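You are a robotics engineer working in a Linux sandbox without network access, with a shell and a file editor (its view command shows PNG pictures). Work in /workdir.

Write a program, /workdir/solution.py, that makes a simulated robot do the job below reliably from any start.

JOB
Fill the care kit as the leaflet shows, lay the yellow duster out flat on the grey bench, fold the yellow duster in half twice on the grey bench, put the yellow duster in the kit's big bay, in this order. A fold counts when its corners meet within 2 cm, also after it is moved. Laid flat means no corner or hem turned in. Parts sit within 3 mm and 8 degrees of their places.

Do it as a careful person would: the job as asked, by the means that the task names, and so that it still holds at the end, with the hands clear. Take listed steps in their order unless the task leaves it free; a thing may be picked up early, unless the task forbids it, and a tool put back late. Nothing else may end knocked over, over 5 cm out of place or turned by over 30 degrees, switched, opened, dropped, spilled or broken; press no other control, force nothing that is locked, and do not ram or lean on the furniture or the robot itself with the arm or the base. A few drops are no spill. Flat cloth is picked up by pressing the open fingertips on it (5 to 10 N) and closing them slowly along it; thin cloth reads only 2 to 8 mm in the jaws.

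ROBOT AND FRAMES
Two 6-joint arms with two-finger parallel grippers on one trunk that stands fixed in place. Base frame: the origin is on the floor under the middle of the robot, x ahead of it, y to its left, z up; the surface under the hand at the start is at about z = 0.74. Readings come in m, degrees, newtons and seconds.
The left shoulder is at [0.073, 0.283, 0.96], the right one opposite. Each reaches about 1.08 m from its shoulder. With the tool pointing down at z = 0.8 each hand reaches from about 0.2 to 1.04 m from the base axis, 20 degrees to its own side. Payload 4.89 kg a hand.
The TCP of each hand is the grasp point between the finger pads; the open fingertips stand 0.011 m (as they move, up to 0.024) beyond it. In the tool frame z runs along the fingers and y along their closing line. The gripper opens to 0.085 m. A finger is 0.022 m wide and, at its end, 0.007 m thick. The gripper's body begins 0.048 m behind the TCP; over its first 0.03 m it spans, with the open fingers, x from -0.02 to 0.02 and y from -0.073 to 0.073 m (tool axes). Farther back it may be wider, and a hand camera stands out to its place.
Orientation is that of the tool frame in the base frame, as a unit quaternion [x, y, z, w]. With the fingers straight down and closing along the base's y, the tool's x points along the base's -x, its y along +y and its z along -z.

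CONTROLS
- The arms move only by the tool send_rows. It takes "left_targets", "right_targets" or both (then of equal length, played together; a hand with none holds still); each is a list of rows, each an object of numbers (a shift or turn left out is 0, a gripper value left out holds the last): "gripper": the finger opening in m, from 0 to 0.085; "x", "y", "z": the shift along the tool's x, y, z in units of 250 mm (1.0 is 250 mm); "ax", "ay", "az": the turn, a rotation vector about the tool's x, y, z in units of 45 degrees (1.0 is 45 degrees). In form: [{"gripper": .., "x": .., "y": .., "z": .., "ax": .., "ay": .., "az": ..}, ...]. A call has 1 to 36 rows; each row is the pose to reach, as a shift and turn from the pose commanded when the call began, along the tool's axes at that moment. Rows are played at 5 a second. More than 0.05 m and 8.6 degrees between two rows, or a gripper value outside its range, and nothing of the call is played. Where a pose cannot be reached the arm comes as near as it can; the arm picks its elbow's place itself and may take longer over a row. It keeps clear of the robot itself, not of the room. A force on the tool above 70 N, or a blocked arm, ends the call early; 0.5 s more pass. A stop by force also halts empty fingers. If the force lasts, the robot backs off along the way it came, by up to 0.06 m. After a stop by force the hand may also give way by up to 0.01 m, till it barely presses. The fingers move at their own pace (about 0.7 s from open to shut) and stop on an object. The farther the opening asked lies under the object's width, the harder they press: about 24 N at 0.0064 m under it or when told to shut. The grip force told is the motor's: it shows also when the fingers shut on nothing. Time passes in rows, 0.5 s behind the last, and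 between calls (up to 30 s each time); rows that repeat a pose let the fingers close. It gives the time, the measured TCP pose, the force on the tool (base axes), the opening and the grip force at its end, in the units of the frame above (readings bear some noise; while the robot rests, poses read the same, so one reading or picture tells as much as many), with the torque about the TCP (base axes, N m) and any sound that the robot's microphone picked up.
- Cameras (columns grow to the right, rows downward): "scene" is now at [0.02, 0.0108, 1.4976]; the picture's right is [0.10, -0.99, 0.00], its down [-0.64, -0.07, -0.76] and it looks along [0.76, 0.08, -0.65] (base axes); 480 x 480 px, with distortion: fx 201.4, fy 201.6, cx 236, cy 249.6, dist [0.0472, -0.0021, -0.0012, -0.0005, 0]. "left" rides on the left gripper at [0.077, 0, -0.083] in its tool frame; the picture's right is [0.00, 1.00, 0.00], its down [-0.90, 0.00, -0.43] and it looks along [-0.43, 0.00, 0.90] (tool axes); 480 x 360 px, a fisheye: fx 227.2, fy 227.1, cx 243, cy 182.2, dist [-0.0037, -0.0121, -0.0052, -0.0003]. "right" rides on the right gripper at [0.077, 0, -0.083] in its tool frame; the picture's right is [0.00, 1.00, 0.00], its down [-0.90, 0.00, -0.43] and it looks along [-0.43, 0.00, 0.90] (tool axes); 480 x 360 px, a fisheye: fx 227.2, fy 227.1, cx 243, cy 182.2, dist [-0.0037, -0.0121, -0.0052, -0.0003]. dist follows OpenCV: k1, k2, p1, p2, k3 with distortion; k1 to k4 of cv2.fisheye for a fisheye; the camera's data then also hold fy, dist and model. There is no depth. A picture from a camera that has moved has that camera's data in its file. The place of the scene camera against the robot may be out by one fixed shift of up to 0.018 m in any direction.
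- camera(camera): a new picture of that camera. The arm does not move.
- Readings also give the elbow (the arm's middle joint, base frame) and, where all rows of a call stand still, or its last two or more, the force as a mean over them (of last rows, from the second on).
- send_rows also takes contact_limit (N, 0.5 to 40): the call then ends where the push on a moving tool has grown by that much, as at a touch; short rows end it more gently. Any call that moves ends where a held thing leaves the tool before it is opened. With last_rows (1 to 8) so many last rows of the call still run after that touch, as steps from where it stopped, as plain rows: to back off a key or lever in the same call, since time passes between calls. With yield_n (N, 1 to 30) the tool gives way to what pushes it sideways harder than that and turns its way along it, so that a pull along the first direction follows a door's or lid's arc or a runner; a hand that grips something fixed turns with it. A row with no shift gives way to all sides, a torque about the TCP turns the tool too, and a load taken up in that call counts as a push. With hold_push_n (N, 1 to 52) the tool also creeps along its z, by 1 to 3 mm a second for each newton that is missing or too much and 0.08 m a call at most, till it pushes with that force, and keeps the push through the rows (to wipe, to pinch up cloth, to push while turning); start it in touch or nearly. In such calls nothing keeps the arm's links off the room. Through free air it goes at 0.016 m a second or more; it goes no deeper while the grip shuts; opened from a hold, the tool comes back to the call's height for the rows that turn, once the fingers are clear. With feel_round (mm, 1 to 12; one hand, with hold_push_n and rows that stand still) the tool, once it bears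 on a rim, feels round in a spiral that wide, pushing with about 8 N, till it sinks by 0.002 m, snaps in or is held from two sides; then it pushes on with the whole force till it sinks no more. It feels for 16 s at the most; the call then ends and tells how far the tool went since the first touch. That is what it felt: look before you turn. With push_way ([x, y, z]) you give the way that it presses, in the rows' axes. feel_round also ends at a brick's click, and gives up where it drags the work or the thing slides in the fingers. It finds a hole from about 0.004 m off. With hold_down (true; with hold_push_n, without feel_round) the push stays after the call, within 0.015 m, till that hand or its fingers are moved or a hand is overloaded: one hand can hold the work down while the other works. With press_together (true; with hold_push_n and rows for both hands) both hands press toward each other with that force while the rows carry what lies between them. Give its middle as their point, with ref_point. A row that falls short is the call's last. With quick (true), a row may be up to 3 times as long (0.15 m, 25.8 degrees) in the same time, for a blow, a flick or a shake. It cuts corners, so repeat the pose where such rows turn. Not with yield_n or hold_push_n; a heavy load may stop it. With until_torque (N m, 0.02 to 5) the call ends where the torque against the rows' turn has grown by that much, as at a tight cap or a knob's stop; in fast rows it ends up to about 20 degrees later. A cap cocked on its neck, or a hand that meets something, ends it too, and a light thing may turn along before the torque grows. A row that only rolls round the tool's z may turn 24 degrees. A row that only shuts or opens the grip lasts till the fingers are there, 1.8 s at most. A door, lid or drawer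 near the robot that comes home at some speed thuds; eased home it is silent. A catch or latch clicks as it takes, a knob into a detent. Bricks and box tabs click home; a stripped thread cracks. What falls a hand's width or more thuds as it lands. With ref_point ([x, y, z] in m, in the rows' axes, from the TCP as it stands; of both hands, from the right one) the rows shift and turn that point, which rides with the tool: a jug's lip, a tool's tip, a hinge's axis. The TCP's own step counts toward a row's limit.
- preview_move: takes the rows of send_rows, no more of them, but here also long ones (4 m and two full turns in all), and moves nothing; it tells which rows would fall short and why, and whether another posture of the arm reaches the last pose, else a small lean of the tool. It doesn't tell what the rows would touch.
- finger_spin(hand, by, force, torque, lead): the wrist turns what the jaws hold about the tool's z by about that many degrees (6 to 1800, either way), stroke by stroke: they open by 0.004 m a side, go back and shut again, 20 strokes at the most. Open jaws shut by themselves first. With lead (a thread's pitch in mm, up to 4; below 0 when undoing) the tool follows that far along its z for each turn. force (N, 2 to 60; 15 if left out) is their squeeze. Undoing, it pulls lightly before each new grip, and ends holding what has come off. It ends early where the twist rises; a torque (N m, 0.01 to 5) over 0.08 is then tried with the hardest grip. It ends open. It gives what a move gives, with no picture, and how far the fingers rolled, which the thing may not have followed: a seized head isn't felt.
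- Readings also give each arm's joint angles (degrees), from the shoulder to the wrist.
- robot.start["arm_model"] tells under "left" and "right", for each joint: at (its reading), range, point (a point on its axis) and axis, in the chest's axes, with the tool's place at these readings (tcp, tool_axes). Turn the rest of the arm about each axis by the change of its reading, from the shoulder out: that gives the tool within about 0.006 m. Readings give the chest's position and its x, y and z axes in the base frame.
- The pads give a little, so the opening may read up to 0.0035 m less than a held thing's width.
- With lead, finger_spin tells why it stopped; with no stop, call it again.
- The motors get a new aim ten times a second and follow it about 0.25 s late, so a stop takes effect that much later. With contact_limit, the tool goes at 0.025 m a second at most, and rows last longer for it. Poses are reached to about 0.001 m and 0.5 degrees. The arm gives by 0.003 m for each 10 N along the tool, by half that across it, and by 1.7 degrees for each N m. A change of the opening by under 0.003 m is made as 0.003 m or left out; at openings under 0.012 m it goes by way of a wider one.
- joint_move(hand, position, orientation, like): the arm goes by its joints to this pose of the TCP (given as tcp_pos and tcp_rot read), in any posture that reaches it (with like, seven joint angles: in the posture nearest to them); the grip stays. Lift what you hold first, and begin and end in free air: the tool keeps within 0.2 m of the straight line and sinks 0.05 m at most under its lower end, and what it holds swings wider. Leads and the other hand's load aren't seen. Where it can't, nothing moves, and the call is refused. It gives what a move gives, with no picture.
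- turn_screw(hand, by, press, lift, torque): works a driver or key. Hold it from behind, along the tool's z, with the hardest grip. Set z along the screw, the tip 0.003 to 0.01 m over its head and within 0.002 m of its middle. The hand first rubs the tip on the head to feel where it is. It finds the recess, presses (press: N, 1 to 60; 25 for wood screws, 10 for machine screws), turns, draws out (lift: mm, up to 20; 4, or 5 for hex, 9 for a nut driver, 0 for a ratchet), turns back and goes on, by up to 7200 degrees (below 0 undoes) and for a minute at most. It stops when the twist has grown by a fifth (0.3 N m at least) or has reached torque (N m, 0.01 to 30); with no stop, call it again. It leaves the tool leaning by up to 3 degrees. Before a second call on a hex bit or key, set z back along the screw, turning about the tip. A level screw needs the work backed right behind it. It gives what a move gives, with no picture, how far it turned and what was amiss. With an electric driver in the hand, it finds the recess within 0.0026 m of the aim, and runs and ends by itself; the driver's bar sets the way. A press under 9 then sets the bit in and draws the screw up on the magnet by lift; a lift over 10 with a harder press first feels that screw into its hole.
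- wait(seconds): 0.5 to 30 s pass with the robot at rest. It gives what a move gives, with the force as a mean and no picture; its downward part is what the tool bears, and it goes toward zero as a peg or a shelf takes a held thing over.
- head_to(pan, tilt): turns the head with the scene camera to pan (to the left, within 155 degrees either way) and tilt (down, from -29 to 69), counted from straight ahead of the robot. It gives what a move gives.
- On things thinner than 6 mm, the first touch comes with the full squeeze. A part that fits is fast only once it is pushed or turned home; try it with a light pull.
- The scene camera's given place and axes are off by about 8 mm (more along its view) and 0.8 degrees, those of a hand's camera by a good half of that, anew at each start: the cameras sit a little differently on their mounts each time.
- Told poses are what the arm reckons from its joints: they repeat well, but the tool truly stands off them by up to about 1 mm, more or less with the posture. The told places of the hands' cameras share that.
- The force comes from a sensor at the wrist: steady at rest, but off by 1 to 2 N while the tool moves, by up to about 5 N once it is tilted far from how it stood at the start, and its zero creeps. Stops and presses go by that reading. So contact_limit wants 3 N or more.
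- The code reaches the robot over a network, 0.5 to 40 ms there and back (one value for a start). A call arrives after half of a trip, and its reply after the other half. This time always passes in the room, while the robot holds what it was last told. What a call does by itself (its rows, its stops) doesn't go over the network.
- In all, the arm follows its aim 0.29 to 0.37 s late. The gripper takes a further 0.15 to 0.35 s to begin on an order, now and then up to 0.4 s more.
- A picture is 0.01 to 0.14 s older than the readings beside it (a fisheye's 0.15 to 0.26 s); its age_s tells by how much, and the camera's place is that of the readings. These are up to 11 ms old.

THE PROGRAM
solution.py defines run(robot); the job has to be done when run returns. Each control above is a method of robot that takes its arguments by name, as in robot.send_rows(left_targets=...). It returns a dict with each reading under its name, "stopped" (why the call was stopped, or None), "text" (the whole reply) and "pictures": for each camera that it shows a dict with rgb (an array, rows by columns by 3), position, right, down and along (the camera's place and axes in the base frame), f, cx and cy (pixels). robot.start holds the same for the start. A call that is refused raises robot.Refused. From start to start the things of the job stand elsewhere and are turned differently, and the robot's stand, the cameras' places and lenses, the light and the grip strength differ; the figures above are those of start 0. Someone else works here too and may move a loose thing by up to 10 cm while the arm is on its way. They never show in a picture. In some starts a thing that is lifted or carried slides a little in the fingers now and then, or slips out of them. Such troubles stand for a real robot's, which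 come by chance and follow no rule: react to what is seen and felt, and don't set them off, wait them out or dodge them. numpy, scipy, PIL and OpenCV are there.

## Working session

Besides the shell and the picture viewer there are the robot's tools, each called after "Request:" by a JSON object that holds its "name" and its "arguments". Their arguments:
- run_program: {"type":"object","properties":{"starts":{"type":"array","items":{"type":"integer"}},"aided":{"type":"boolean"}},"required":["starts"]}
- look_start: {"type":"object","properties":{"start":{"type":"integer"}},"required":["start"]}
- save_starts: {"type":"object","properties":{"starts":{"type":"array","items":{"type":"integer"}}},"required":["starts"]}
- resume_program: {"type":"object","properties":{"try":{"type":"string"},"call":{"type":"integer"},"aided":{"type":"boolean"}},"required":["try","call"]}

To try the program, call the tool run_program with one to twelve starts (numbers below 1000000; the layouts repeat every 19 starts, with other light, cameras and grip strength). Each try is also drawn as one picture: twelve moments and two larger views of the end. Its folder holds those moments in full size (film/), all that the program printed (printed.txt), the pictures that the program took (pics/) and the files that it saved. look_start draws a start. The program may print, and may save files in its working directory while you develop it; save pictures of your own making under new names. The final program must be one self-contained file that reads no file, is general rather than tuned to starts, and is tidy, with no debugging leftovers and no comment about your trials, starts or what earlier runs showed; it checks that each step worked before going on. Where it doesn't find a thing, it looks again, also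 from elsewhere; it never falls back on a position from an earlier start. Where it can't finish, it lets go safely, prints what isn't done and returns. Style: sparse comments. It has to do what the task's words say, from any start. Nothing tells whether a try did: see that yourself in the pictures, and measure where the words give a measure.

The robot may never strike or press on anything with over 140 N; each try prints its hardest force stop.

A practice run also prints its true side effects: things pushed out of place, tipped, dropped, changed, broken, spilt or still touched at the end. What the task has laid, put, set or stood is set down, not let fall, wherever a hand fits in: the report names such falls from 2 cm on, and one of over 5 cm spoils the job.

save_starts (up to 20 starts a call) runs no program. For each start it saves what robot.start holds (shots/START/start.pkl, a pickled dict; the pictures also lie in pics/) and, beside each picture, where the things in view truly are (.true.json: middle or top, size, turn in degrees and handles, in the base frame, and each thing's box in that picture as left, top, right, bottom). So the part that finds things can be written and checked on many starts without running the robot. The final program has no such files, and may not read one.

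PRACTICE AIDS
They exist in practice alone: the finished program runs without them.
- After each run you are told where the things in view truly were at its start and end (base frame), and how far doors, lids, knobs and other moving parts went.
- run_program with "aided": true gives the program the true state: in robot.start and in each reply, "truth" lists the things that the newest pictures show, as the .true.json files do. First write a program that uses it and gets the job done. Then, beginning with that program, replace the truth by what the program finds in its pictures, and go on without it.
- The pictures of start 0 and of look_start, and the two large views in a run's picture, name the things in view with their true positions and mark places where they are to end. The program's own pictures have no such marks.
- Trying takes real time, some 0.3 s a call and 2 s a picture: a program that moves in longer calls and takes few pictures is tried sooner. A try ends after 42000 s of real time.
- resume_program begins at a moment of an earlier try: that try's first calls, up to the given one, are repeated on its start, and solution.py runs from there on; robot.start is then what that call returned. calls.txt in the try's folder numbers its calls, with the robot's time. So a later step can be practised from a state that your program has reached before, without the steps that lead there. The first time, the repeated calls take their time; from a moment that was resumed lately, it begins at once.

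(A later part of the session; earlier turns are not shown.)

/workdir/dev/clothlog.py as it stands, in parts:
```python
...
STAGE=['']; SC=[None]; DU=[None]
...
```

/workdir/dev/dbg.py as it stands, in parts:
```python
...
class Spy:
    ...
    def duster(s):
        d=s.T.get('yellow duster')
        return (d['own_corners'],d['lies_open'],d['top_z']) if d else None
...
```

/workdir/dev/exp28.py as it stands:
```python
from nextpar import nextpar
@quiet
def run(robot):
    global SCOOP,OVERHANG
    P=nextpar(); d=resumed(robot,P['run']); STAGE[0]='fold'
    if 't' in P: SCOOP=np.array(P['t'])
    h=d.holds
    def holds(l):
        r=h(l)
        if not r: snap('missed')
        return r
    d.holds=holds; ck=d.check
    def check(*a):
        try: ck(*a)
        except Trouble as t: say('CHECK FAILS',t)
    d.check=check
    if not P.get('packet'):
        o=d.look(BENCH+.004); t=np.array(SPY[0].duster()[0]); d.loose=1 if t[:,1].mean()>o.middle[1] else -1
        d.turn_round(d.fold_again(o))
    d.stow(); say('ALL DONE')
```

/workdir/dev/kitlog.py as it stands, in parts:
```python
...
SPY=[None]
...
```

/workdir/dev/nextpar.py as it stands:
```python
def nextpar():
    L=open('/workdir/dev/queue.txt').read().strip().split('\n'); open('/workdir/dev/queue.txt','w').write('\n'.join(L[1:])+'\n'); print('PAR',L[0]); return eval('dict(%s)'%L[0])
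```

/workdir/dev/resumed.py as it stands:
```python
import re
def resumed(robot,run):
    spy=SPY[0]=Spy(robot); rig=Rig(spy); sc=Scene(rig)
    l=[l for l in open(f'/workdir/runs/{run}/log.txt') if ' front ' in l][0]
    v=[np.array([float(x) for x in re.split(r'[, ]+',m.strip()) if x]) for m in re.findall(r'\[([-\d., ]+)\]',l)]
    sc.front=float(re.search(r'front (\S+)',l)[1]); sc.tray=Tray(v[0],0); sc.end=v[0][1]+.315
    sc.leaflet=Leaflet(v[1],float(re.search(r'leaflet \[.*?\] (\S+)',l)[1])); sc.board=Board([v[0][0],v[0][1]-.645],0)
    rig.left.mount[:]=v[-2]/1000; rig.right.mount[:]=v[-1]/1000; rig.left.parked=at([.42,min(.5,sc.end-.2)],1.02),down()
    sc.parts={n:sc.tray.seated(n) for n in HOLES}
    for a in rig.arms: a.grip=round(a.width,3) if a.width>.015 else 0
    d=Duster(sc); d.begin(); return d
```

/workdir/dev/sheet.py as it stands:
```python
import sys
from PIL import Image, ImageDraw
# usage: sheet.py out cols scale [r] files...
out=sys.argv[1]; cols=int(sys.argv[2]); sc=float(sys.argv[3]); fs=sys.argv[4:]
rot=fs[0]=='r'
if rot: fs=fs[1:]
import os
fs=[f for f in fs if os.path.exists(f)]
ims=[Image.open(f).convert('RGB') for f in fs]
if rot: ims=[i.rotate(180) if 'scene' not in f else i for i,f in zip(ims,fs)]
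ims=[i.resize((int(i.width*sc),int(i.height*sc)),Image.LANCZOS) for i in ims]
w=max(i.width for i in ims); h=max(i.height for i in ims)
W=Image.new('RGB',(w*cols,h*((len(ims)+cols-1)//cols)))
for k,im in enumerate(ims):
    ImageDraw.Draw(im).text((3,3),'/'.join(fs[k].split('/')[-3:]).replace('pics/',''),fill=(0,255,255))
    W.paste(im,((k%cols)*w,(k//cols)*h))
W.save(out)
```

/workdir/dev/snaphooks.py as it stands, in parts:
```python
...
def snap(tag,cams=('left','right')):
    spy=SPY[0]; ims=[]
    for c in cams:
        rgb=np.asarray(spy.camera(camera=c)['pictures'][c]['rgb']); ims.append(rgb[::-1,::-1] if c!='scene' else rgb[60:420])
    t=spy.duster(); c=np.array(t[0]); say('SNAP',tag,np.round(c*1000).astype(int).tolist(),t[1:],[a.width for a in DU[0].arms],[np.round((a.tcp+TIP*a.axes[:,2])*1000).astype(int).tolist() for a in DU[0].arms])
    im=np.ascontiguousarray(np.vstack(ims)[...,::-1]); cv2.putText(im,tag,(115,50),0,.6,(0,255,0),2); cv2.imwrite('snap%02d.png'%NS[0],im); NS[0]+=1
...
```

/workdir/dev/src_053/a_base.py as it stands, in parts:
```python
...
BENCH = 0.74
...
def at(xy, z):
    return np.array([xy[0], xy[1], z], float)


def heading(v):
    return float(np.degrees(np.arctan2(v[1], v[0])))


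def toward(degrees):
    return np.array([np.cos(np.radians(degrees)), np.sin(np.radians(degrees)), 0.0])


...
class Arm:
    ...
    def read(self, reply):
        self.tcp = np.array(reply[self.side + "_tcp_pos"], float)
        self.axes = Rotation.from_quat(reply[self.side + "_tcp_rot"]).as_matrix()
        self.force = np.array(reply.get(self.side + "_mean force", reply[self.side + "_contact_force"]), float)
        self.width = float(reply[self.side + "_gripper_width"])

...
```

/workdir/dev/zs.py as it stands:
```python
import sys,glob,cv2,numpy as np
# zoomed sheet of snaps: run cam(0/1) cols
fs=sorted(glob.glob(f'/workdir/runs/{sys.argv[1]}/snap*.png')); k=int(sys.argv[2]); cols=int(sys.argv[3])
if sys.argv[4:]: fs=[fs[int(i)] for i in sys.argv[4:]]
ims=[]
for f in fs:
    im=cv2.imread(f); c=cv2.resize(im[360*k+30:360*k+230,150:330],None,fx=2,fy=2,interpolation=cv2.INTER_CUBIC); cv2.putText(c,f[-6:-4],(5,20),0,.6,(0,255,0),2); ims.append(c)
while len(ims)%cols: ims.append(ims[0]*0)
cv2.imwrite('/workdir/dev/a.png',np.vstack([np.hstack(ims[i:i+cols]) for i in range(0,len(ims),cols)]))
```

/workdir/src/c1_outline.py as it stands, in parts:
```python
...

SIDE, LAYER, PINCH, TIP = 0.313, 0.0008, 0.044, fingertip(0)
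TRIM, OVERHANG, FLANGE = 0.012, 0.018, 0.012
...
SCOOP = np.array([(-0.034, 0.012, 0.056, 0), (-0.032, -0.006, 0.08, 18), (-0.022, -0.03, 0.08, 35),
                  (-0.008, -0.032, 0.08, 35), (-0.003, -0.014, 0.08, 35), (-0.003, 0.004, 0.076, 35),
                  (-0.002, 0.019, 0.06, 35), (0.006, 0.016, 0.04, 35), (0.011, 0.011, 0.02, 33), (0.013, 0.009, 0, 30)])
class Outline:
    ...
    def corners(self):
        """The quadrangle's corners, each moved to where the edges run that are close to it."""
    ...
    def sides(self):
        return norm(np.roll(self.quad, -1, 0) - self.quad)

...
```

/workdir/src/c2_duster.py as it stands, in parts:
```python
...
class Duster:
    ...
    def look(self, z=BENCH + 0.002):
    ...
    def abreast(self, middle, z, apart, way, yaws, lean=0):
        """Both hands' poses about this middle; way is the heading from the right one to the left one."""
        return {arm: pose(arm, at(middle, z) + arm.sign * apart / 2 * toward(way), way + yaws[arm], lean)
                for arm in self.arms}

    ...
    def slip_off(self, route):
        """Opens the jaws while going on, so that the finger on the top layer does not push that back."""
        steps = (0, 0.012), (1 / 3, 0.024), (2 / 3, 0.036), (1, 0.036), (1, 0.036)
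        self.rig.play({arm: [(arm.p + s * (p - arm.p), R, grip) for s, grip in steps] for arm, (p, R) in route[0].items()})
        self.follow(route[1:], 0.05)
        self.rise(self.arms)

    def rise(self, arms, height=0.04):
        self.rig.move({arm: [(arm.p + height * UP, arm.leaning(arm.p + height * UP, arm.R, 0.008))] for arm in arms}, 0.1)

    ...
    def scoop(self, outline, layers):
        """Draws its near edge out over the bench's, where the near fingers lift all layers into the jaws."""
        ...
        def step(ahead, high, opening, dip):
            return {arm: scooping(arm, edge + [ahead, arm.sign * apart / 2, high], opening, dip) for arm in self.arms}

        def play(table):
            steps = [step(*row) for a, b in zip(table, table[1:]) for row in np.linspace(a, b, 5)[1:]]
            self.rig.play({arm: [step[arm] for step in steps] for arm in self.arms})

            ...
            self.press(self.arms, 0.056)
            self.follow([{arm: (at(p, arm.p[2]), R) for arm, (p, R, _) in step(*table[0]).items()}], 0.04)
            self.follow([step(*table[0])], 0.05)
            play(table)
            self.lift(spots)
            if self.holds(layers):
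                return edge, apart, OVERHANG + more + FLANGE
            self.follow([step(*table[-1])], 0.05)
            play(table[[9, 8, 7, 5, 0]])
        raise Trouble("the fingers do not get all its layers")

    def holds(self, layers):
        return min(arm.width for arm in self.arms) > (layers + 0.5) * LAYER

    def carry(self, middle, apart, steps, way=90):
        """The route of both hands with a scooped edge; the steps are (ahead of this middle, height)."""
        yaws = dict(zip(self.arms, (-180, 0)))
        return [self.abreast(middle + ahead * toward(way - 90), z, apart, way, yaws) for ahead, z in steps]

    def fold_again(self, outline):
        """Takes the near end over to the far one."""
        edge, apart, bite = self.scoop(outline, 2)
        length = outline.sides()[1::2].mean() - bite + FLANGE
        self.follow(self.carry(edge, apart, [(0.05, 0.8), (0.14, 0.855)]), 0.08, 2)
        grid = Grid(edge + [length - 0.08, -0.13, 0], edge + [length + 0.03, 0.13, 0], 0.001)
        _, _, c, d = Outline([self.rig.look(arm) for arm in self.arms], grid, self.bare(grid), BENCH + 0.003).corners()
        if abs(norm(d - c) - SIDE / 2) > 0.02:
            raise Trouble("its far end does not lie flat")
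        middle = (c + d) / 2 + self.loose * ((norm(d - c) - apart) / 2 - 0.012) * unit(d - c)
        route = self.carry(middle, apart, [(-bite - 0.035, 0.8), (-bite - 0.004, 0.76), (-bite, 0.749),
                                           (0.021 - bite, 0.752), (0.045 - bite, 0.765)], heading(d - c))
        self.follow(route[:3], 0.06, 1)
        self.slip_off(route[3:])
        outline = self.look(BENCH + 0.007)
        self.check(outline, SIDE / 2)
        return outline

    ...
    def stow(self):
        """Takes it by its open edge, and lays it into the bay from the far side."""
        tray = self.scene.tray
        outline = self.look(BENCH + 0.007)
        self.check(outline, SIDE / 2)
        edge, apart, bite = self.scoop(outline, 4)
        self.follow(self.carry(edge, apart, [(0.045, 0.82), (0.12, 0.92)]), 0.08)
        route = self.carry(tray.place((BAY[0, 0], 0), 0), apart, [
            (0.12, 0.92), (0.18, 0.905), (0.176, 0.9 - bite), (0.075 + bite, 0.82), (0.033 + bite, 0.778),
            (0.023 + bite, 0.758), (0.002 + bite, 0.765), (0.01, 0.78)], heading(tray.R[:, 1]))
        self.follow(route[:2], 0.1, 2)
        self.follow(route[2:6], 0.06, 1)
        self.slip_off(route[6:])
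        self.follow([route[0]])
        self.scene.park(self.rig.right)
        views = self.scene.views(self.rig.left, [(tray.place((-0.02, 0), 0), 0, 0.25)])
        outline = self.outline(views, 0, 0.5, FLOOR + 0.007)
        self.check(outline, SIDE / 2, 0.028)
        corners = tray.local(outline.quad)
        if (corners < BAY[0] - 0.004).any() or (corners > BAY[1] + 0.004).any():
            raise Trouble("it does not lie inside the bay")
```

Request:
{"name": "resume_program", "arguments": {"try": "060_start101", "call": 216, "aided": true}}

```text
start 101: the program ran to its end; ended at 703 s after 64 calls; force stops 0; side effects: none; picture: runs/068_start101/film.png
truly, at the start (base frame, m): green wax tin middle [0.892, -0.367, 0.763], turned -48.0 degrees; red wax tin middle [0.668, -0.29, 0.766], turned -83.0 degrees; oil bottle middle [0.802, -0.335, 0.79], turned -70.0 degrees; cream filler stick middle [0.617, -0.42, 0.783], turned -97.0 degrees; orange filler stick middle [0.643, -0.369, 0.783], turned -97.0 degrees; brown filler stick middle [0.736, -0.309, 0.783], turned -97.0 degrees; black filler stick middle [0.719, -0.37, 0.783], turned -97.0 degrees; round wax brush middle [0.81, -0.434, 0.788], turned -83.0 degrees; yellow duster middle [0.729, -0.073, 0.761], its own corners [[0.77, -0.007, 0.741], [0.832, -0.083, 0.743], [0.684, -0.052, 0.79], [0.663, 0.025, 0.741]], 21% lying open; grey bench top [0.895, -0.04, 0.74], turned -90.0 degrees; kit's big bay top [0.694, 0.285, 0.746], turned -90.0 degrees; care kit tray middle [0.755, 0.285, 0.751], turned -90.0 degrees; polish parts board middle [0.728, -0.371, 0.744], turned -97.0 degrees
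truly, at the end (base frame, m): green wax tin middle [0.892, -0.367, 0.763], turned -48.0 degrees; red wax tin middle [0.668, -0.29, 0.766], turned -83.0 degrees; oil bottle middle [0.803, -0.335, 0.79], turned -70.0 degrees; cream filler stick middle [0.617, -0.42, 0.783], turned -97.0 degrees; orange filler stick middle [0.643, -0.369, 0.783], turned -97.0 degrees; brown filler stick middle [0.756, -0.308, 0.756], turned -99.0 degrees; black filler stick middle [0.719, -0.37, 0.783], turned -97.0 degrees; round wax brush middle [0.81, -0.434, 0.788], turned -83.0 degrees; yellow duster middle [0.695, 0.286, 0.751], its own corners [[0.621, 0.358, 0.754], [0.628, 0.346, 0.762], [0.615, 0.353, 0.747], [0.619, 0.361, 0.753]], 27% lying open; grey bench top [0.895, -0.04, 0.74], turned -90.0 degrees; kit's big bay top [0.694, 0.285, 0.746], turned -90.0 degrees; care kit tray middle [0.755, 0.285, 0.751], turned -90.0 degrees
```

```bash
cd /workdir && for r in 064 065 066 067 068; do python3 dev/st.py $r; grep -h "missed\|FAIL\|Trace" runs/${r}_*/log.txt | cut -c1-220; done
```

```text
107 drags 0 unfurl 0 []
   laid       44.2 (  0   0   1) ( -1   7   2) (-27   2  36) (-28  -7  32) 
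   freed      14.6 (  0   0   1) ( -1   7   2) (  4   7   3) ( -3  -1  13) 
   fold_again 14.6 (  0   0   1) ( -1   7   2) (  4   7   3) ( -3  -1  13) 
   stow       14.6 (  0   0   1) (  1  -8   2) ( -5  -8   3) (  2   0  13) 
   scooped    16.0 (  0   0  23) (  2  -7  21) ( -4  -9  35) ( -3  -1  35) [40, 47]
   laid       16.2 (  0   0  25) (  1  -6  21) (  0  -5  33) (  0   0  36) 
   freed      10.9 (  0   0   7) (  4  -6   7) ( -2  -6   9) (  3  -3  17) 
   stow       10.9 (  0   0   7) (  4  -6   7) ( -2  -6   9) (  3  -3  17) 
104 drags 0 unfurl 0 []
   stow       11.6 (  0   0   1) (  7   7   5) ( -3  11   3) (  4   9   1) 
   missed     19.0 (  0   0  27) ( -4   7  38) ( -7  12  40) (  0  10  27) 
[13 309s 115r] SNAP missed [[449, 61, 767], [445, 68, 778], [442, 73, 780], [449, 71, 767]] (0.23, 0.788) [0.0041, 0.0035] [[455, 62, 759], [455, -66, 758]]
Traceback (most recent call last):
103 drags 0 unfurl 0 []
   stow       17.2 (  0   0   7) (  3   7   4) ( -2  16   1) (  7   4   8) 
   missed     20.6 (  0   0  40) (  4   8  30) (  4  17  29) (  2   4  37) 
[13 371s 110r] SNAP missed [[444, -81, 780], [448, -73, 770], [448, -64, 769], [446, -77, 777]] (0.25, 0.78) [0.0049, 0.0035] [[455, 63, 758], [454, -71, 759]]
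Traceback (most recent call last):
105 drags 0 unfurl 0 []
   laid       46.0 (  0   0   1) ( -1   3   2) (-30  -9  33) (-32   2  34) 
   freed      31.5 (  0   0   1) ( -2   2   2) ( -6  -6  23) (-12   3  30) 
   fold_again 31.5 (  0   0   1) ( -2   2   2) ( -6  -6  23) (-12   3  30) 
   stow       29.7 (  0   0   1) (  2  -2   2) (  5   6  22) ( 12  -3  28) 
   scooped     9.4 (  0   0  35) (  0  -4  36) ( -2  -6  42) (  2  -6  36) [38, 38]
   laid        8.5 (  0   0  40) (  0  -4  40) (  1  -6  46) (  2  -6  39) 
   freed      22.6 (  0   0   7) (  2  -1   8) (  4  -4  21) ( 13  -4  25) 
   stow       22.6 (  0   0   7) (  2  -1   8) (  4  -4  21) ( 13  -4  25) 
101 drags 0 unfurl 0 []
   laid       38.2 (  0   0   1) ( -4  -7  10) (-25   5  28) (-25  16  25) 
   freed      23.7 (  0   0   1) ( -4  -8   6) ( -5  -3   7) (-13  11  17) 
   fold_again 23.7 (  0   0   1) ( -4  -8   6) ( -5  -3   7) (-13  11  17) 
   stow       23.7 (  0   0   1) (  3   8   6) (  5   4   7) ( 16  -9  16) 
   scooped    13.3 (  0   0  35) ( -1   7  39) (  1   5  38) (  3  -5  35) [44, 52]
   laid       14.5 (  0   0  39) (  1   8  43) (  2   5  42) (  3  -5  37) 
   freed      21.0 (  0   0   7) (  4   8  13) (  6   5  14) ( 13  -7  22) 
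   stow       21.0 (  0   0   7) (  4   8  13) (  6   5  14) ( 13  -7  22) 
```

```bash
cd /workdir; tail -n 12 runs/065_start104/log.txt | cut -c1-200; python3 dev/sheet.py dev/a.png 5 0.66 runs/067_start105/snap0[012].png runs/065_start104/snap00.png runs/066_start103/snap00.png runs/068_start101/snap0[012].png runs/064_start107/snap0[12].png
```

```text
  File "solution.py", line 1974, in p2
    r=_p(s,rows,**o)
  File "solution.py", line 337, in play
    reply = self.robot.send_rows(**targets, **options)
  File "/workdir/dev/dbg.py", line 20, in g
    r=f(**kw); s.n+=1; s.t=r.get('time',s.t); s.reply=r
           ~~~~~~~~~~~~^^
Refused: row 13 steps farther than a row can; nothing moved
```

View /workdir/dev/a.png

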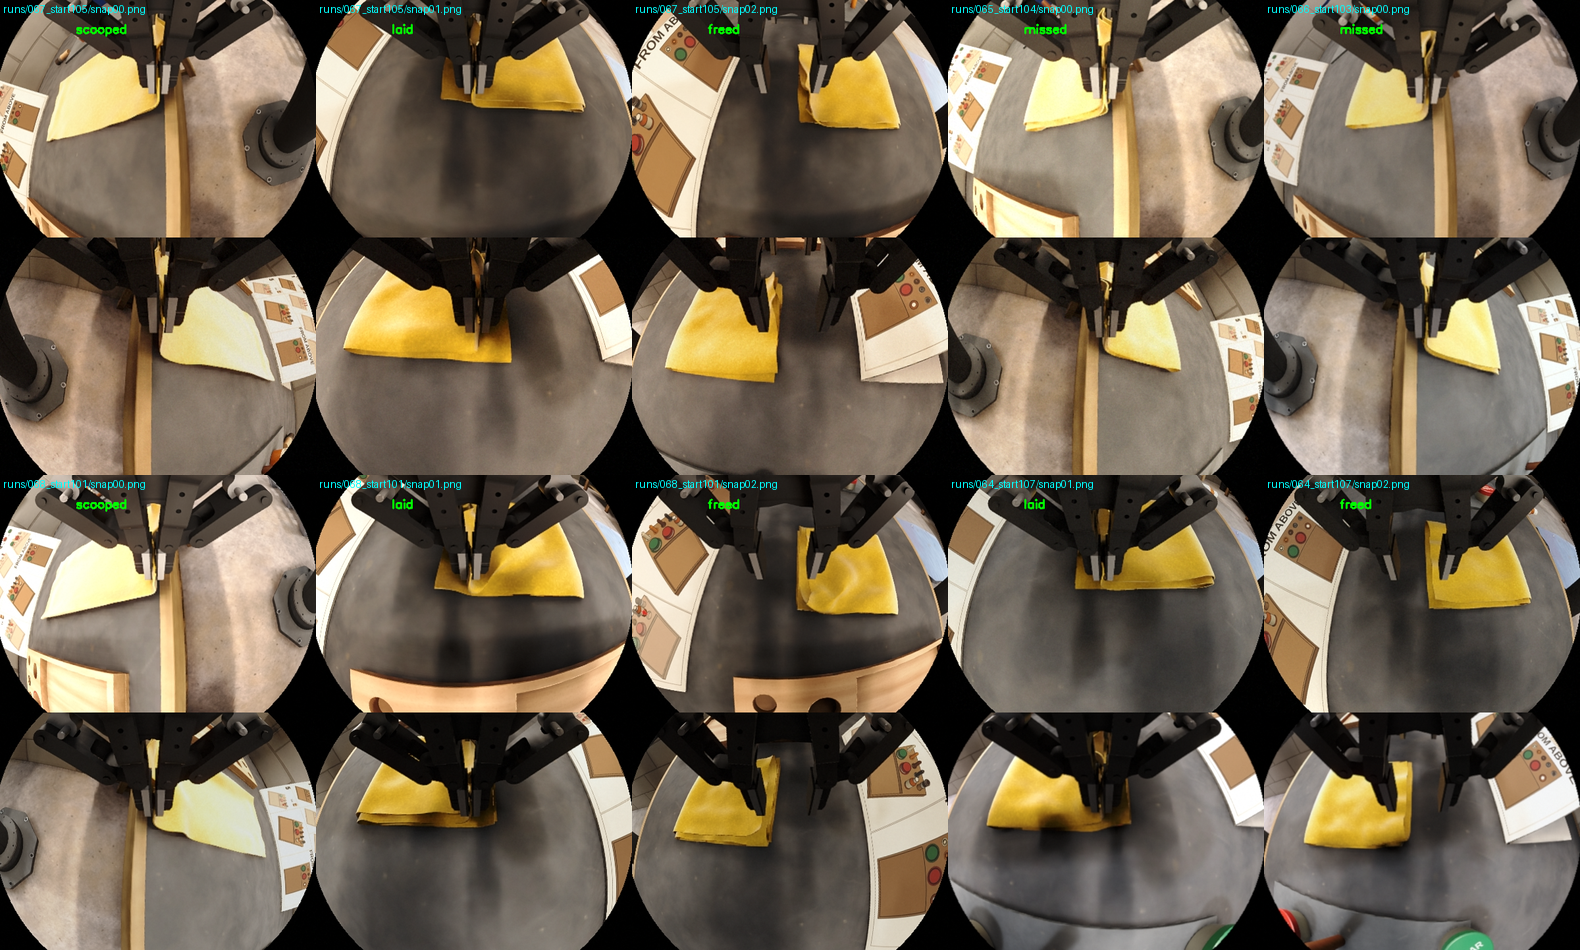

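```bash
cd /workdir && python3 - <<'EOF'
p='src/c2_duster.py'; s=open(p).read()
s=s.replace("""            play(table[[9, 8, 7, 5, 0]])
""","""            play(table[[9, 8, 7, 5]])
            self.follow([step(*table[0])], 0.05)
""")
s=s.replace("> (layers + 0.5) * LAYER","> (layers + 0.7) * LAYER")
open(p,'w').write(s)
p='src/c1_outline.py'; s=open(p).read()
s=s.replace("SIDE, LAYER, PINCH, TIP = 0.313, 0.0008,","SIDE, LAYER, PINCH, TIP = 0.313, 0.0007,")
open(p,'w').write(s)
EOF
cat > dev/exp29.py <<'EOF'
from nextpar import nextpar
@quiet
def run(robot):
    P=nextpar(); d=resumed(robot,P['run']); STAGE[0]='fold'
    o=d.look(BENCH+.004); t=np.array(SPY[0].duster()[0]); d.loose=1 if t[:,1].mean()>o.middle[1] else -1
    n=[0]; f=d.follow
    def follow(route,speed=.15,rest=0):
        f(route,speed,rest)
        if speed==.04: snap('drawn')
    d.follow=follow
    edge,apart,bite=d.scoop(o,2)
    yaws=dict(zip(d.arms,(-180,0)))
    a,b,c,e=o.corners(); length=o.sides()[1::2].mean()-bite+FLANGE
    def carry(mid,steps): return [d.abreast(mid+ahead*toward(0),z,apart,90,yaws,lean) for ahead,z,lean in steps]
    d.follow(carry(edge,[(.05,.8,0),(.14,.855,0)]),.08,2)
    t=np.array(SPY[0].duster()[0]); mid=at([t[:,0].max(),edge[1]],0)
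    route=carry(mid-[bite,0,0],P['lay'])
    d.follow(route,.06,1); snap('laid')
    rows=P['off']
    d.rig.play({arm:[(*carry(mid-[bite,0,0],[(x,z,l)])[0][arm],g) for x,z,l,g in rows] for arm in d.arms}); snap('open')
    d.rise(d.arms); snap('freed')
EOF
cat > dev/queue.txt <<'EOF'
run='060_start105',lay=[(-.035,.8,30),(-.004,.765,55),(0,.757,55)],off=[(0,.759,55,.008),(.005,.762,55,.014),(.012,.764,55,.014),(.02,.766,55,.014),(.03,.77,55,.014),(.04,.775,55,.014),(.04,.775,55,.014)]
run='060_start105',lay=[(-.035,.8,0),(.005,.785,0),(.012,.775,0)],off=[(.012,.775,0,.012),(.018,.775,0,.024),(.024,.775,0,.036),(.03,.775,0,.036),(.04,.775,0,.036),(.05,.775,0,.036),(.05,.775,0,.036)]
EOF
dev/mk.sh kitlog.py clothlog.py snaphooks.py resumed.py exp29.py
```

```text
(no output)
```

Request:
{"name": "resume_program", "arguments": {"try": "060_start105", "call": 144, "aided": true}}

```text
start 105: the program ran to its end; ended at 427 s after 25 calls; force stops 0; side effects: none; picture: runs/069_start105/film.png
truly, at the start (base frame, m): green wax tin middle [0.633, -0.327, 0.766], turned 154.0 degrees; red wax tin middle [0.395, -0.347, 0.763], turned 18.0 degrees; oil bottle middle [0.602, -0.246, 0.79], turned -179.0 degrees; cream filler stick middle [0.457, -0.381, 0.783], turned -86.0 degrees; orange filler stick middle [0.473, -0.325, 0.783], turned -86.0 degrees; brown filler stick middle [0.552, -0.249, 0.783], turned -86.0 degrees; black filler stick middle [0.547, -0.312, 0.783], turned -86.0 degrees; round wax brush middle [0.745, -0.252, 0.753], turned -85.0 degrees; yellow duster middle [0.538, -0.035, 0.762], its own corners [[0.598, 0.028, 0.741], [0.641, -0.07, 0.745], [0.504, -0.014, 0.798], [0.517, 0.04, 0.744]], 21% lying open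; grey bench top [0.695, 0.01, 0.74], turned -90.0 degrees; kit's big bay top [0.494, 0.335, 0.746], turned -90.0 degrees; care kit tray middle [0.555, 0.335, 0.751], turned -90.0 degrees; care kit leaflet middle [0.852, 0.115, 0.873], turned -94.0 degrees; polish parts board middle [0.557, -0.311, 0.744], turned -86.0 degrees
truly, at the end (base frame, m): red wax tin middle [0.395, -0.347, 0.763], turned 18.0 degrees; oil bottle middle [0.602, -0.246, 0.79], turned -179.0 degrees; orange filler stick middle [0.473, -0.325, 0.783], turned -86.0 degrees; brown filler stick middle [0.552, -0.249, 0.783], turned -86.0 degrees; black filler stick middle [0.547, -0.312, 0.783], turned -86.0 degrees; yellow duster middle [0.565, -0.01, 0.744], its own corners [[0.635, 0.062, 0.756], [0.642, 0.061, 0.741], [0.639, 0.064, 0.742], [0.639, 0.058, 0.753]], 27% lying open; grey bench top [0.695, 0.01, 0.74], turned -90.0 degrees; kit's big bay top [0.494, 0.335, 0.746], turned -90.0 degrees; care kit leaflet middle [0.903, 0.109, 0.873], turned -86.0 degrees; polish parts board middle [0.557, -0.311, 0.744], turned -86.0 degrees; care kit tray middle [0.555, 0.335, 0.751], turned -90.0 degrees
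```

Request:
{"name": "resume_program", "arguments": {"try": "060_start105", "call": 144, "aided": true}}

```text
start 105: the program ran to its end; ended at 427 s after 25 calls; force stops 0; side effects: none; picture: runs/070_start105/film.png
truly, at the start (base frame, m): green wax tin middle [0.633, -0.327, 0.766], turned 154.0 degrees; red wax tin middle [0.395, -0.347, 0.763], turned 18.0 degrees; oil bottle middle [0.602, -0.246, 0.79], turned -179.0 degrees; cream filler stick middle [0.457, -0.381, 0.783], turned -86.0 degrees; orange filler stick middle [0.473, -0.325, 0.783], turned -86.0 degrees; brown filler stick middle [0.552, -0.249, 0.783], turned -86.0 degrees; black filler stick middle [0.547, -0.312, 0.783], turned -86.0 degrees; round wax brush middle [0.745, -0.252, 0.753], turned -85.0 degrees; yellow duster middle [0.538, -0.035, 0.762], its own corners [[0.598, 0.028, 0.741], [0.641, -0.07, 0.745], [0.504, -0.014, 0.798], [0.517, 0.04, 0.744]], 21% lying open; grey bench top [0.695, 0.01, 0.74], turned -90.0 degrees; kit's big bay top [0.494, 0.335, 0.746], turned -90.0 degrees; care kit tray middle [0.555, 0.335, 0.751], turned -90.0 degrees; care kit leaflet middle [0.852, 0.115, 0.873], turned -94.0 degrees; polish parts board middle [0.557, -0.311, 0.744], turned -86.0 degrees
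truly, at the end (base frame, m): green wax tin middle [0.633, -0.327, 0.766], turned 154.0 degrees; red wax tin middle [0.395, -0.347, 0.763], turned 18.0 degrees; oil bottle middle [0.602, -0.246, 0.79], turned -179.0 degrees; cream filler stick middle [0.457, -0.381, 0.783], turned -86.0 degrees; orange filler stick middle [0.473, -0.325, 0.783], turned -86.0 degrees; brown filler stick middle [0.552, -0.249, 0.783], turned -86.0 degrees; black filler stick middle [0.547, -0.312, 0.783], turned -86.0 degrees; round wax brush middle [0.745, -0.252, 0.753], turned -85.0 degrees; yellow duster middle [0.578, -0.009, 0.744], its own corners [[0.659, 0.061, 0.755], [0.641, 0.063, 0.741], [0.638, 0.066, 0.742], [0.665, 0.06, 0.75]], 27% lying open; grey bench top [0.695, 0.01, 0.74], turned -90.0 degrees; kit's big bay top [0.494, 0.335, 0.746], turned -90.0 degrees; care kit leaflet middle [0.852, 0.115, 0.873], turned -94.0 degrees; polish parts board middle [0.557, -0.311, 0.744], turned -86.0 degrees; care kit tray middle [0.555, 0.335, 0.751], turned -90.0 degrees
```

```bash
cd /workdir && for r in 069 070; do grep -h "SNAP\|Error\|Refused\|Trouble" runs/${r}_*/log.txt | cut -c1-200; done; python3 dev/zs.py 069_start105 0 5; cp dev/a.png dev/b.png; python3 dev/zs.py 070_start105 0 5; python3 dev/sheet.py dev/a.png 1 0.8 dev/b.png dev/a.png
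```

```text
[10 406s 35r] SNAP drawn [[336, 61, 727], [645, 61, 741], [642, 64, 744], [336, 57, 741]] (0.51, 0.756) [0.057, 0.0573] [[338, 49, 737], [338, -70, 736]]
[15 416s 79r] SNAP scooped [[343, 57, 778], [642, 62, 741], [639, 64, 743], [344, 51, 779]] (0.5, 0.779) [0.0026, 0.0026] [[355, 49, 758], [355, -70, 758]]
[19 424s 137r] SNAP laid [[633, 56, 772], [642, 61, 742], [639, 64, 744], [631, 50, 769]] (0.27, 0.776) [0.0026, 0.0026] [[612, 48, 757], [611, -70, 756]]
[22 426s 149r] SNAP open [[635, 62, 756], [642, 61, 741], [639, 64, 742], [639, 58, 753]] (0.27, 0.757) [0.0134, 0.0134] [[652, 48, 775], [651, -70, 774]]
[25 427s 151r] SNAP freed [[635, 62, 756], [642, 61, 741], [639, 64, 742], [639, 58, 753]] (0.27, 0.757) [0.0134, 0.0134] [[653, 48, 814], [652, -70, 814]]
[10 406s 37r] SNAP drawn [[336, 60, 727], [644, 62, 741], [642, 65, 744], [335, 56, 741]] (0.51, 0.756) [0.057, 0.0573] [[338, 48, 737], [338, -69, 737]]
[15 416s 81r] SNAP scooped [[343, 56, 779], [640, 63, 741], [638, 66, 743], [344, 49, 779]] (0.5, 0.779) [0.0026, 0.0029] [[355, 49, 758], [355, -71, 757]]
[19 424s 133r] SNAP laid [[622, 57, 799], [641, 63, 741], [638, 66, 744], [623, 50, 798]] (0.24, 0.8) [0.0026, 0.0032] [[622, 49, 774], [621, -69, 774]]
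[22 426s 144r] SNAP open [[659, 61, 755], [641, 63, 741], [638, 66, 742], [665, 60, 750]] (0.27, 0.759) [0.0365, 0.0355] [[659, 49, 775], [659, -69, 775]]
[25 427s 146r] SNAP freed [[659, 61, 755], [641, 63, 741], [638, 66, 742], [665, 60, 750]] (0.27, 0.759) [0.0365, 0.0355] [[660, 49, 814], [659, -69, 814]]
```

View /workdir/dev/a.png

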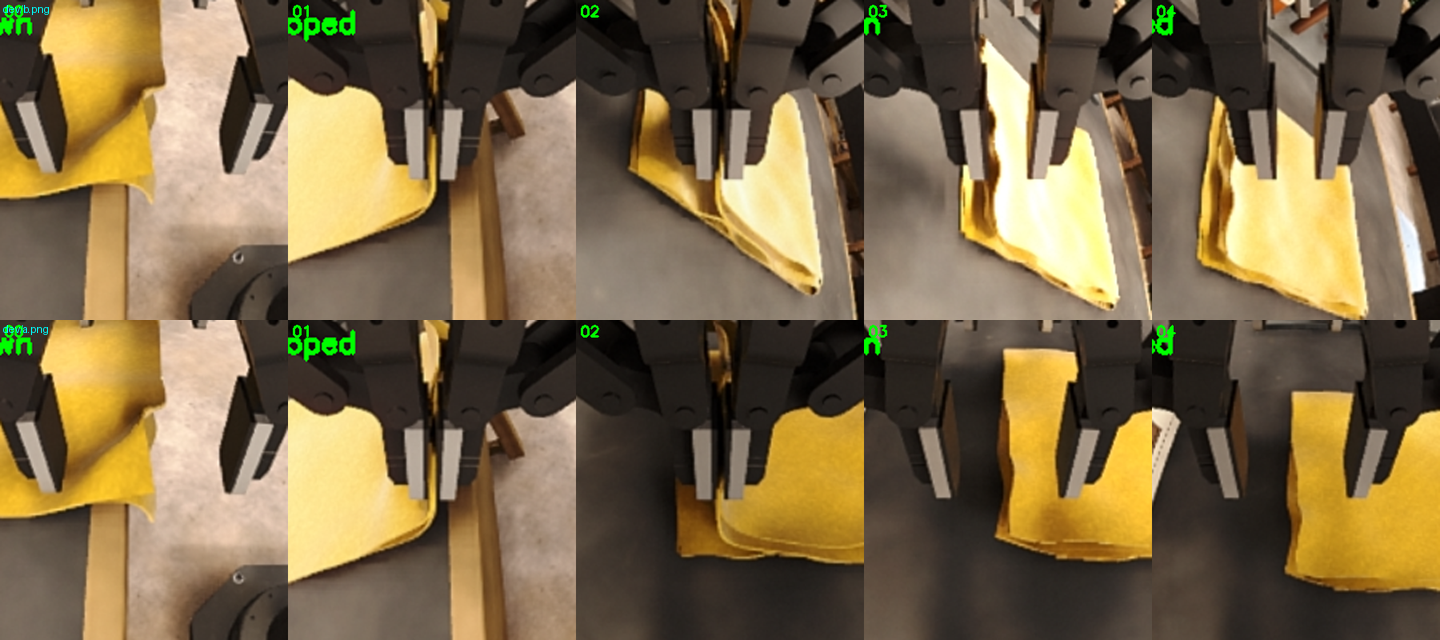

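```bash
cd /workdir && python3 - <<'EOF'
p='src/c2_duster.py'; s=open(p).read()
s=s.replace("""    def carry(self, middle, apart, steps, way=90):
        \"\"\"The route of both hands with a scooped edge; the steps are (ahead of this middle, height).\"\"\"
        yaws = dict(zip(self.arms, (-180, 0)))
        return [self.abreast(middle + ahead * toward(way - 90), z, apart, way, yaws) for ahead, z in steps]
""","""    def carry(self, middle, apart, steps, way=90, lean=0):
        \"\"\"The route of both hands with a scooped edge; the steps are (ahead of this middle, height).\"\"\"
        yaws = dict(zip(self.arms, (-180, 0)))
        return [self.abreast(middle + ahead * toward(way - 90), z, apart, way, yaws, lean) for ahead, z in steps]
""")
s=s.replace("""        self.follow(self.carry(edge, apart, [(0.05, 0.8), (0.14, 0.855)]), 0.08, 2)
""","""        # Bent sharply inward here and only softly when it is let go, the end comes to lie close.
        if LEAN is not None:
            self.follow(self.carry(edge, apart, [(0.011, LOW)], lean=LEAN), 0.03, 3)
        self.follow(self.carry(edge, apart, [(0.05, 0.8), (0.14, 0.855)]), 0.08, 2)
""")
s=s.replace("""[(-bite - 0.035, 0.8), (-bite - 0.004, 0.76), (-bite, 0.749),
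                                           (0.021 - bite, 0.752), (0.045 - bite, 0.765)], heading(d - c))
        self.follow(route[:3], 0.06, 1)
        self.slip_off(route[3:])""","""[(-bite - 0.04, 0.805), (-bite - 0.008, 0.772),
                                           (0.012 - bite, 0.772), (0.035 - bite, 0.776)], heading(d - c))
        self.follow(route[:2], 0.06, 1)
        self.slip_off(route[2:])""")
s=s.replace("""(0.075 + bite, 0.82), (0.033 + bite, 0.778),
            (0.023 + bite, 0.758), (0.002 + bite, 0.765), (0.01, 0.78)]""","""(0.075 + bite, 0.82), (0.04 + bite, 0.785),
            (0.028 + bite, 0.77), (0.007 + bite, 0.772), (0.015, 0.785)]""")
open(p,'w').write(s)
s=open('dev/exp28.py').read()
s=s.replace("global SCOOP,OVERHANG","global SCOOP,LEAN,LOW").replace("    if 't' in P","    LEAN=P.get('lean'); LOW=P.get('low',.746)\n    if 't' in P")
open('dev/exp28.py','w').write(s)
EOF
cat > dev/queue.txt <<'EOF'
run='060_start105'
run='060_start105',lean=15
run='060_start101'
run='060_start101',lean=15
EOF
dev/mk.sh kitlog.py clothlog.py snaphooks.py resumed.py exp28.py
```

```text
(no output)
```

Request:
{"name": "resume_program", "arguments": {"try": "060_start105", "call": 144, "aided": true}}

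```text
start 105: the program ran to its end; ended at 520 s after 64 calls; force stops 0; side effects: none; picture: runs/071_start105/film.png
truly, at the start (base frame, m): green wax tin middle [0.633, -0.327, 0.766], turned 154.0 degrees; red wax tin middle [0.395, -0.347, 0.763], turned 18.0 degrees; oil bottle middle [0.602, -0.246, 0.79], turned -179.0 degrees; cream filler stick middle [0.457, -0.381, 0.783], turned -86.0 degrees; orange filler stick middle [0.473, -0.325, 0.783], turned -86.0 degrees; brown filler stick middle [0.552, -0.249, 0.783], turned -86.0 degrees; black filler stick middle [0.547, -0.312, 0.783], turned -86.0 degrees; round wax brush middle [0.745, -0.252, 0.753], turned -85.0 degrees; yellow duster middle [0.538, -0.035, 0.762], its own corners [[0.598, 0.028, 0.741], [0.641, -0.07, 0.745], [0.504, -0.014, 0.798], [0.517, 0.04, 0.744]], 21% lying open; grey bench top [0.695, 0.01, 0.74], turned -90.0 degrees; kit's big bay top [0.494, 0.335, 0.746], turned -90.0 degrees; care kit tray middle [0.555, 0.335, 0.751], turned -90.0 degrees; care kit leaflet middle [0.852, 0.115, 0.873], turned -94.0 degrees; polish parts board middle [0.557, -0.311, 0.744], turned -86.0 degrees
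truly, at the end (base frame, m): green wax tin middle [0.633, -0.327, 0.766], turned 154.0 degrees; red wax tin middle [0.395, -0.347, 0.763], turned 18.0 degrees; oil bottle middle [0.602, -0.246, 0.79], turned -179.0 degrees; cream filler stick middle [0.457, -0.381, 0.783], turned -86.0 degrees; orange filler stick middle [0.473, -0.325, 0.783], turned -86.0 degrees; brown filler stick middle [0.552, -0.249, 0.783], turned -86.0 degrees; black filler stick middle [0.547, -0.312, 0.783], turned -86.0 degrees; round wax brush middle [0.745, -0.252, 0.753], turned -85.0 degrees; yellow duster middle [0.489, 0.324, 0.75], its own corners [[0.414, 0.258, 0.761], [0.406, 0.264, 0.747], [0.408, 0.263, 0.75], [0.408, 0.256, 0.76]], 27% lying open; grey bench top [0.695, 0.01, 0.74], turned -90.0 degrees; kit's big bay top [0.494, 0.335, 0.746], turned -90.0 degrees; care kit tray middle [0.555, 0.335, 0.751], turned -90.0 degrees; care kit leaflet middle [0.852, 0.115, 0.873], turned -94.0 degrees
```

Request:
{"name": "resume_program", "arguments": {"try": "060_start105", "call": 144, "aided": true}}

```text
start 105: the program ran to its end; ended at 563 s after 87 calls; force stops 0; side effects: none; picture: runs/072_start105/film.png
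truly, at the start (base frame, m): green wax tin middle [0.633, -0.327, 0.766], turned 154.0 degrees; red wax tin middle [0.395, -0.347, 0.763], turned 18.0 degrees; oil bottle middle [0.602, -0.246, 0.79], turned -179.0 degrees; cream filler stick middle [0.457, -0.381, 0.783], turned -86.0 degrees; orange filler stick middle [0.473, -0.325, 0.783], turned -86.0 degrees; brown filler stick middle [0.552, -0.249, 0.783], turned -86.0 degrees; black filler stick middle [0.547, -0.312, 0.783], turned -86.0 degrees; round wax brush middle [0.745, -0.252, 0.753], turned -85.0 degrees; yellow duster middle [0.538, -0.035, 0.762], its own corners [[0.598, 0.028, 0.741], [0.641, -0.07, 0.745], [0.504, -0.014, 0.798], [0.517, 0.04, 0.744]], 21% lying open; grey bench top [0.695, 0.01, 0.74], turned -90.0 degrees; kit's big bay top [0.494, 0.335, 0.746], turned -90.0 degrees; care kit tray middle [0.555, 0.335, 0.751], turned -90.0 degrees; care kit leaflet middle [0.852, 0.115, 0.873], turned -94.0 degrees; polish parts board middle [0.557, -0.311, 0.744], turned -86.0 degrees
truly, at the end (base frame, m): green wax tin middle [0.633, -0.327, 0.766], turned 154.0 degrees; red wax tin middle [0.395, -0.347, 0.763], turned 18.0 degrees; oil bottle middle [0.602, -0.246, 0.79], turned -179.0 degrees; cream filler stick middle [0.457, -0.381, 0.783], turned -86.0 degrees; orange filler stick middle [0.473, -0.325, 0.783], turned -86.0 degrees; brown filler stick middle [0.552, -0.249, 0.783], turned -86.0 degrees; black filler stick middle [0.547, -0.312, 0.783], turned -86.0 degrees; round wax brush middle [0.745, -0.252, 0.753], turned -85.0 degrees; yellow duster middle [0.495, 0.322, 0.75], its own corners [[0.416, 0.259, 0.761], [0.416, 0.26, 0.747], [0.417, 0.261, 0.749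], [0.412, 0.258, 0.758]], 27% lying open; grey bench top [0.695, 0.01, 0.74], turned -90.0 degrees; kit's big bay top [0.494, 0.335, 0.746], turned -90.0 degrees; care kit tray middle [0.555, 0.335, 0.751], turned -90.0 degrees; care kit leaflet middle [0.852, 0.115, 0.873], turned -94.0 degrees
```

Request:
{"name": "resume_program", "arguments": {"try": "060_start101", "call": 216, "aided": true}}

```text
start 101: the program ran to its end; ended at 707 s after 66 calls; force stops 0; side effects: duster is still touched; picture: runs/073_start101/film.png
truly, at the start (base frame, m): green wax tin middle [0.892, -0.367, 0.763], turned -48.0 degrees; red wax tin middle [0.668, -0.29, 0.766], turned -83.0 degrees; oil bottle middle [0.802, -0.335, 0.79], turned -70.0 degrees; cream filler stick middle [0.617, -0.42, 0.783], turned -97.0 degrees; orange filler stick middle [0.643, -0.369, 0.783], turned -97.0 degrees; brown filler stick middle [0.736, -0.309, 0.783], turned -97.0 degrees; black filler stick middle [0.719, -0.37, 0.783], turned -97.0 degrees; round wax brush middle [0.81, -0.434, 0.788], turned -83.0 degrees; yellow duster middle [0.729, -0.073, 0.761], its own corners [[0.77, -0.007, 0.741], [0.832, -0.083, 0.743], [0.684, -0.052, 0.79], [0.663, 0.025, 0.741]], 21% lying open; grey bench top [0.895, -0.04, 0.74], turned -90.0 degrees; kit's big bay top [0.694, 0.285, 0.746], turned -90.0 degrees; care kit tray middle [0.755, 0.285, 0.751], turned -90.0 degrees; polish parts board middle [0.728, -0.371, 0.744], turned -97.0 degrees
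truly, at the end (base frame, m): green wax tin middle [0.892, -0.367, 0.763], turned -48.0 degrees; oil bottle middle [0.803, -0.335, 0.79], turned -70.0 degrees; cream filler stick middle [0.617, -0.42, 0.783], turned -97.0 degrees; brown filler stick middle [0.756, -0.308, 0.756], turned -99.0 degrees; round wax brush middle [0.81, -0.434, 0.788], turned -83.0 degrees; yellow duster middle [0.594, -0.012, 0.744], its own corners [[0.51, 0.053, 0.727], [0.527, 0.054, 0.745], [0.526, 0.057, 0.732], [0.522, 0.063, 0.742]], 27% lying open; grey bench top [0.895, -0.04, 0.74], turned -90.0 degrees; care kit tray middle [0.755, 0.285, 0.751], turned -90.0 degrees; polish parts board middle [0.728, -0.371, 0.744], turned -97.0 degrees
```

Request:
{"name": "resume_program", "arguments": {"try": "060_start101", "call": 216, "aided": true}}

```text
start 101: the program ran to its end; ended at 723 s after 75 calls; force stops 0; side effects: duster is still touched; picture: runs/074_start101/film.png
truly, at the start (base frame, m): green wax tin middle [0.892, -0.367, 0.763], turned -48.0 degrees; red wax tin middle [0.668, -0.29, 0.766], turned -83.0 degrees; oil bottle middle [0.802, -0.335, 0.79], turned -70.0 degrees; cream filler stick middle [0.617, -0.42, 0.783], turned -97.0 degrees; orange filler stick middle [0.643, -0.369, 0.783], turned -97.0 degrees; brown filler stick middle [0.736, -0.309, 0.783], turned -97.0 degrees; black filler stick middle [0.719, -0.37, 0.783], turned -97.0 degrees; round wax brush middle [0.81, -0.434, 0.788], turned -83.0 degrees; yellow duster middle [0.729, -0.073, 0.761], its own corners [[0.77, -0.007, 0.741], [0.832, -0.083, 0.743], [0.684, -0.052, 0.79], [0.663, 0.025, 0.741]], 21% lying open; grey bench top [0.895, -0.04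, 0.74], turned -90.0 degrees; kit's big bay top [0.694, 0.285, 0.746], turned -90.0 degrees; care kit tray middle [0.755, 0.285, 0.751], turned -90.0 degrees; polish parts board middle [0.728, -0.371, 0.744], turned -97.0 degrees
truly, at the end (base frame, m): green wax tin middle [0.892, -0.367, 0.763], turned -48.0 degrees; oil bottle middle [0.803, -0.335, 0.79], turned -70.0 degrees; cream filler stick middle [0.617, -0.42, 0.783], turned -97.0 degrees; brown filler stick middle [0.756, -0.308, 0.756], turned -99.0 degrees; round wax brush middle [0.81, -0.434, 0.788], turned -83.0 degrees; yellow duster middle [0.611, -0.011, 0.745], its own corners [[0.524, 0.057, 0.735], [0.559, 0.067, 0.747], [0.539, 0.059, 0.741], [0.538, 0.066, 0.744]], 26% lying open; grey bench top [0.895, -0.04, 0.74], turned -90.0 degrees; care kit tray middle [0.755, 0.285, 0.751], turned -90.0 degrees; polish parts board middle [0.728, -0.371, 0.744], turned -97.0 degrees
```

```bash
cd /workdir && for r in 071 072 073 074; do python3 dev/st.py $r | grep -v freed; grep -h "missed\|FAIL\|Trace" runs/${r}_*/log.txt | cut -c1-220; done
```

```text
105 drags 0 unfurl 0 []
   laid       66.7 (  0   0   1) ( -3   3   4) (-37  -8  53) (-39   3  55) 
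   fold_again 24.4 (  0   0   1) ( -2   2   5) ( -2   6  17) ( -7   8  23) 
   stow       23.0 (  0   0   1) (  1  -3   2) (  2  -6  17) (  7  -9  21) 
   scooped    13.9 (  0   0  36) ( -1  -1  39) ( -6  -6  47) ( -3  -4  45) [35, 38]
   laid       13.5 (  0   0  52) (  1  -1  55) (  1  -6  64) (  3  -5  61) 
   stow       17.2 (  0   0   7) (  2  -1  10) (  2  -8  20) (  8  -6  21) 
105 drags 0 unfurl 0 []
   laid       64.6 (  0   0   2) ( -3   3   4) (-36 -10  54) (-37   1  55) 
   fold_again 22.3 (  0   0   1) ( -2   3   2) (  3   5  17) ( -3   7  22) 
   stow       19.9 (  0   0   1) (  2  -3   2) ( -2  -5  16) (  3  -8  19) 
   missed     14.3 (  0   0  36) (  0  -1  38) ( -6  -5  48) ( -2  -3  46) 
   missed     18.4 (  0   0  34) ( -1   1  38) ( -9  -1  50) ( -5   4  48) 
   scooped    19.0 (  0   0  35) (  1   2  36) ( -8   2  51) ( -6   6  52) [38, 38]
   laid       17.0 (  0   0  52) (  0   1  53) (  0   1  69) (  2   5  68) 
   stow       14.0 (  0   0   7) (  1   1   9) ( -4  -2  18) (  0  -1  21) 
[50 488s 379r] SNAP missed [[341, -69, 786], [343, -66, 776], [343, -67, 778], [337, -71, 788]] (0.24, 0.788) [0.0032, 0.0038] [[355, 71, 759], [355, -65, 758]]
[61 509s 507r] SNAP missed [[338, -61, 788], [343, -65, 774], [342, -64, 778], [334, -66, 790]] (0.24, 0.79) [0.0026, 0.0038] [[355, 71, 758], [354, -66, 758]]
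101 drags 0 unfurl 0 []
   laid       61.9 (  0   0  49) ( 38  -9   1) ( 33 -17   6) (  0   6  44) 
   fold_again 28.5 (  0   0   1) (-17   1   1) (-22  -8   6) (-25   8  12) 
   stow       27.5 (  0   0   1) ( 16   0   1) ( 21   9   6) ( 25  -7  10) 
   missed     40.8 (  0   0  41) ( -8   1   1) ( -2   9  10) ( 11  -6  21) 
   missed     41.1 (  0   0  56) ( 13   9  34) ( 12  14  41) ( 23   2  22) 
[49 674s 362r] SNAP missed [[541, 58, 781], [552, 52, 761], [533, 59, 741], [539, 67, 750]] (0.25, 0.784) [0.0021, 0.0036] [[555, 52, 757], [555, -69, 758]]
[60 695s 490r] SNAP missed [[529, 46, 796], [552, 48, 762], [542, 55, 774], [541, 60, 781]] (0.23, 0.796) [0.006, 0.0023] [[555, 52, 757], [555, -68, 757]]
Traceback (most recent call last):
101 drags 0 unfurl 0 []
   laid       63.2 (  0   0  50) ( 38 -12   1) ( 33 -20   5) (  0   5  45) 
   fold_again 25.3 (  0   0   1) (-14  -1   1) (-19 -10   5) (-22   6  12) 
   stow       25.0 (  0   0   1) ( 13   2   1) ( 17  11   5) ( 23  -4  10) 
   missed     33.4 (  0   0  40) (  8  -1  22) (  7   7  26) ( 22   3  15) 
   missed     33.5 (  0   0  41) (  9   1  23) (  8   9  26) ( 22   4  16) 
   missed     38.1 (  0   0  40) ( -1  -3   2) (  0   5   7) ( 20   3  17) 
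[50 676s 360r] SNAP missed [[542, 61, 780], [564, 64, 755], [550, 60, 762], [549, 68, 766]] (0.25, 0.78) [0.0031, 0.0029] [[555, 54, 757], [555, -70, 758]]
[61 697s 473r] SNAP missed [[540, 59, 781], [562, 63, 756], [549, 60, 763], [548, 68, 766]] (0.25, 0.782) [0.0031, 0.0039] [[555, 54, 756], [555, -70, 758]]
[72 717s 584r] SNAP missed [[541, 61, 780], [561, 64, 757], [540, 58, 742], [541, 66, 747]] (0.25, 0.78) [0.0021, 0.0039] [[555, 54, 757], [555, -71, 757]]
Traceback (most recent call last):
```

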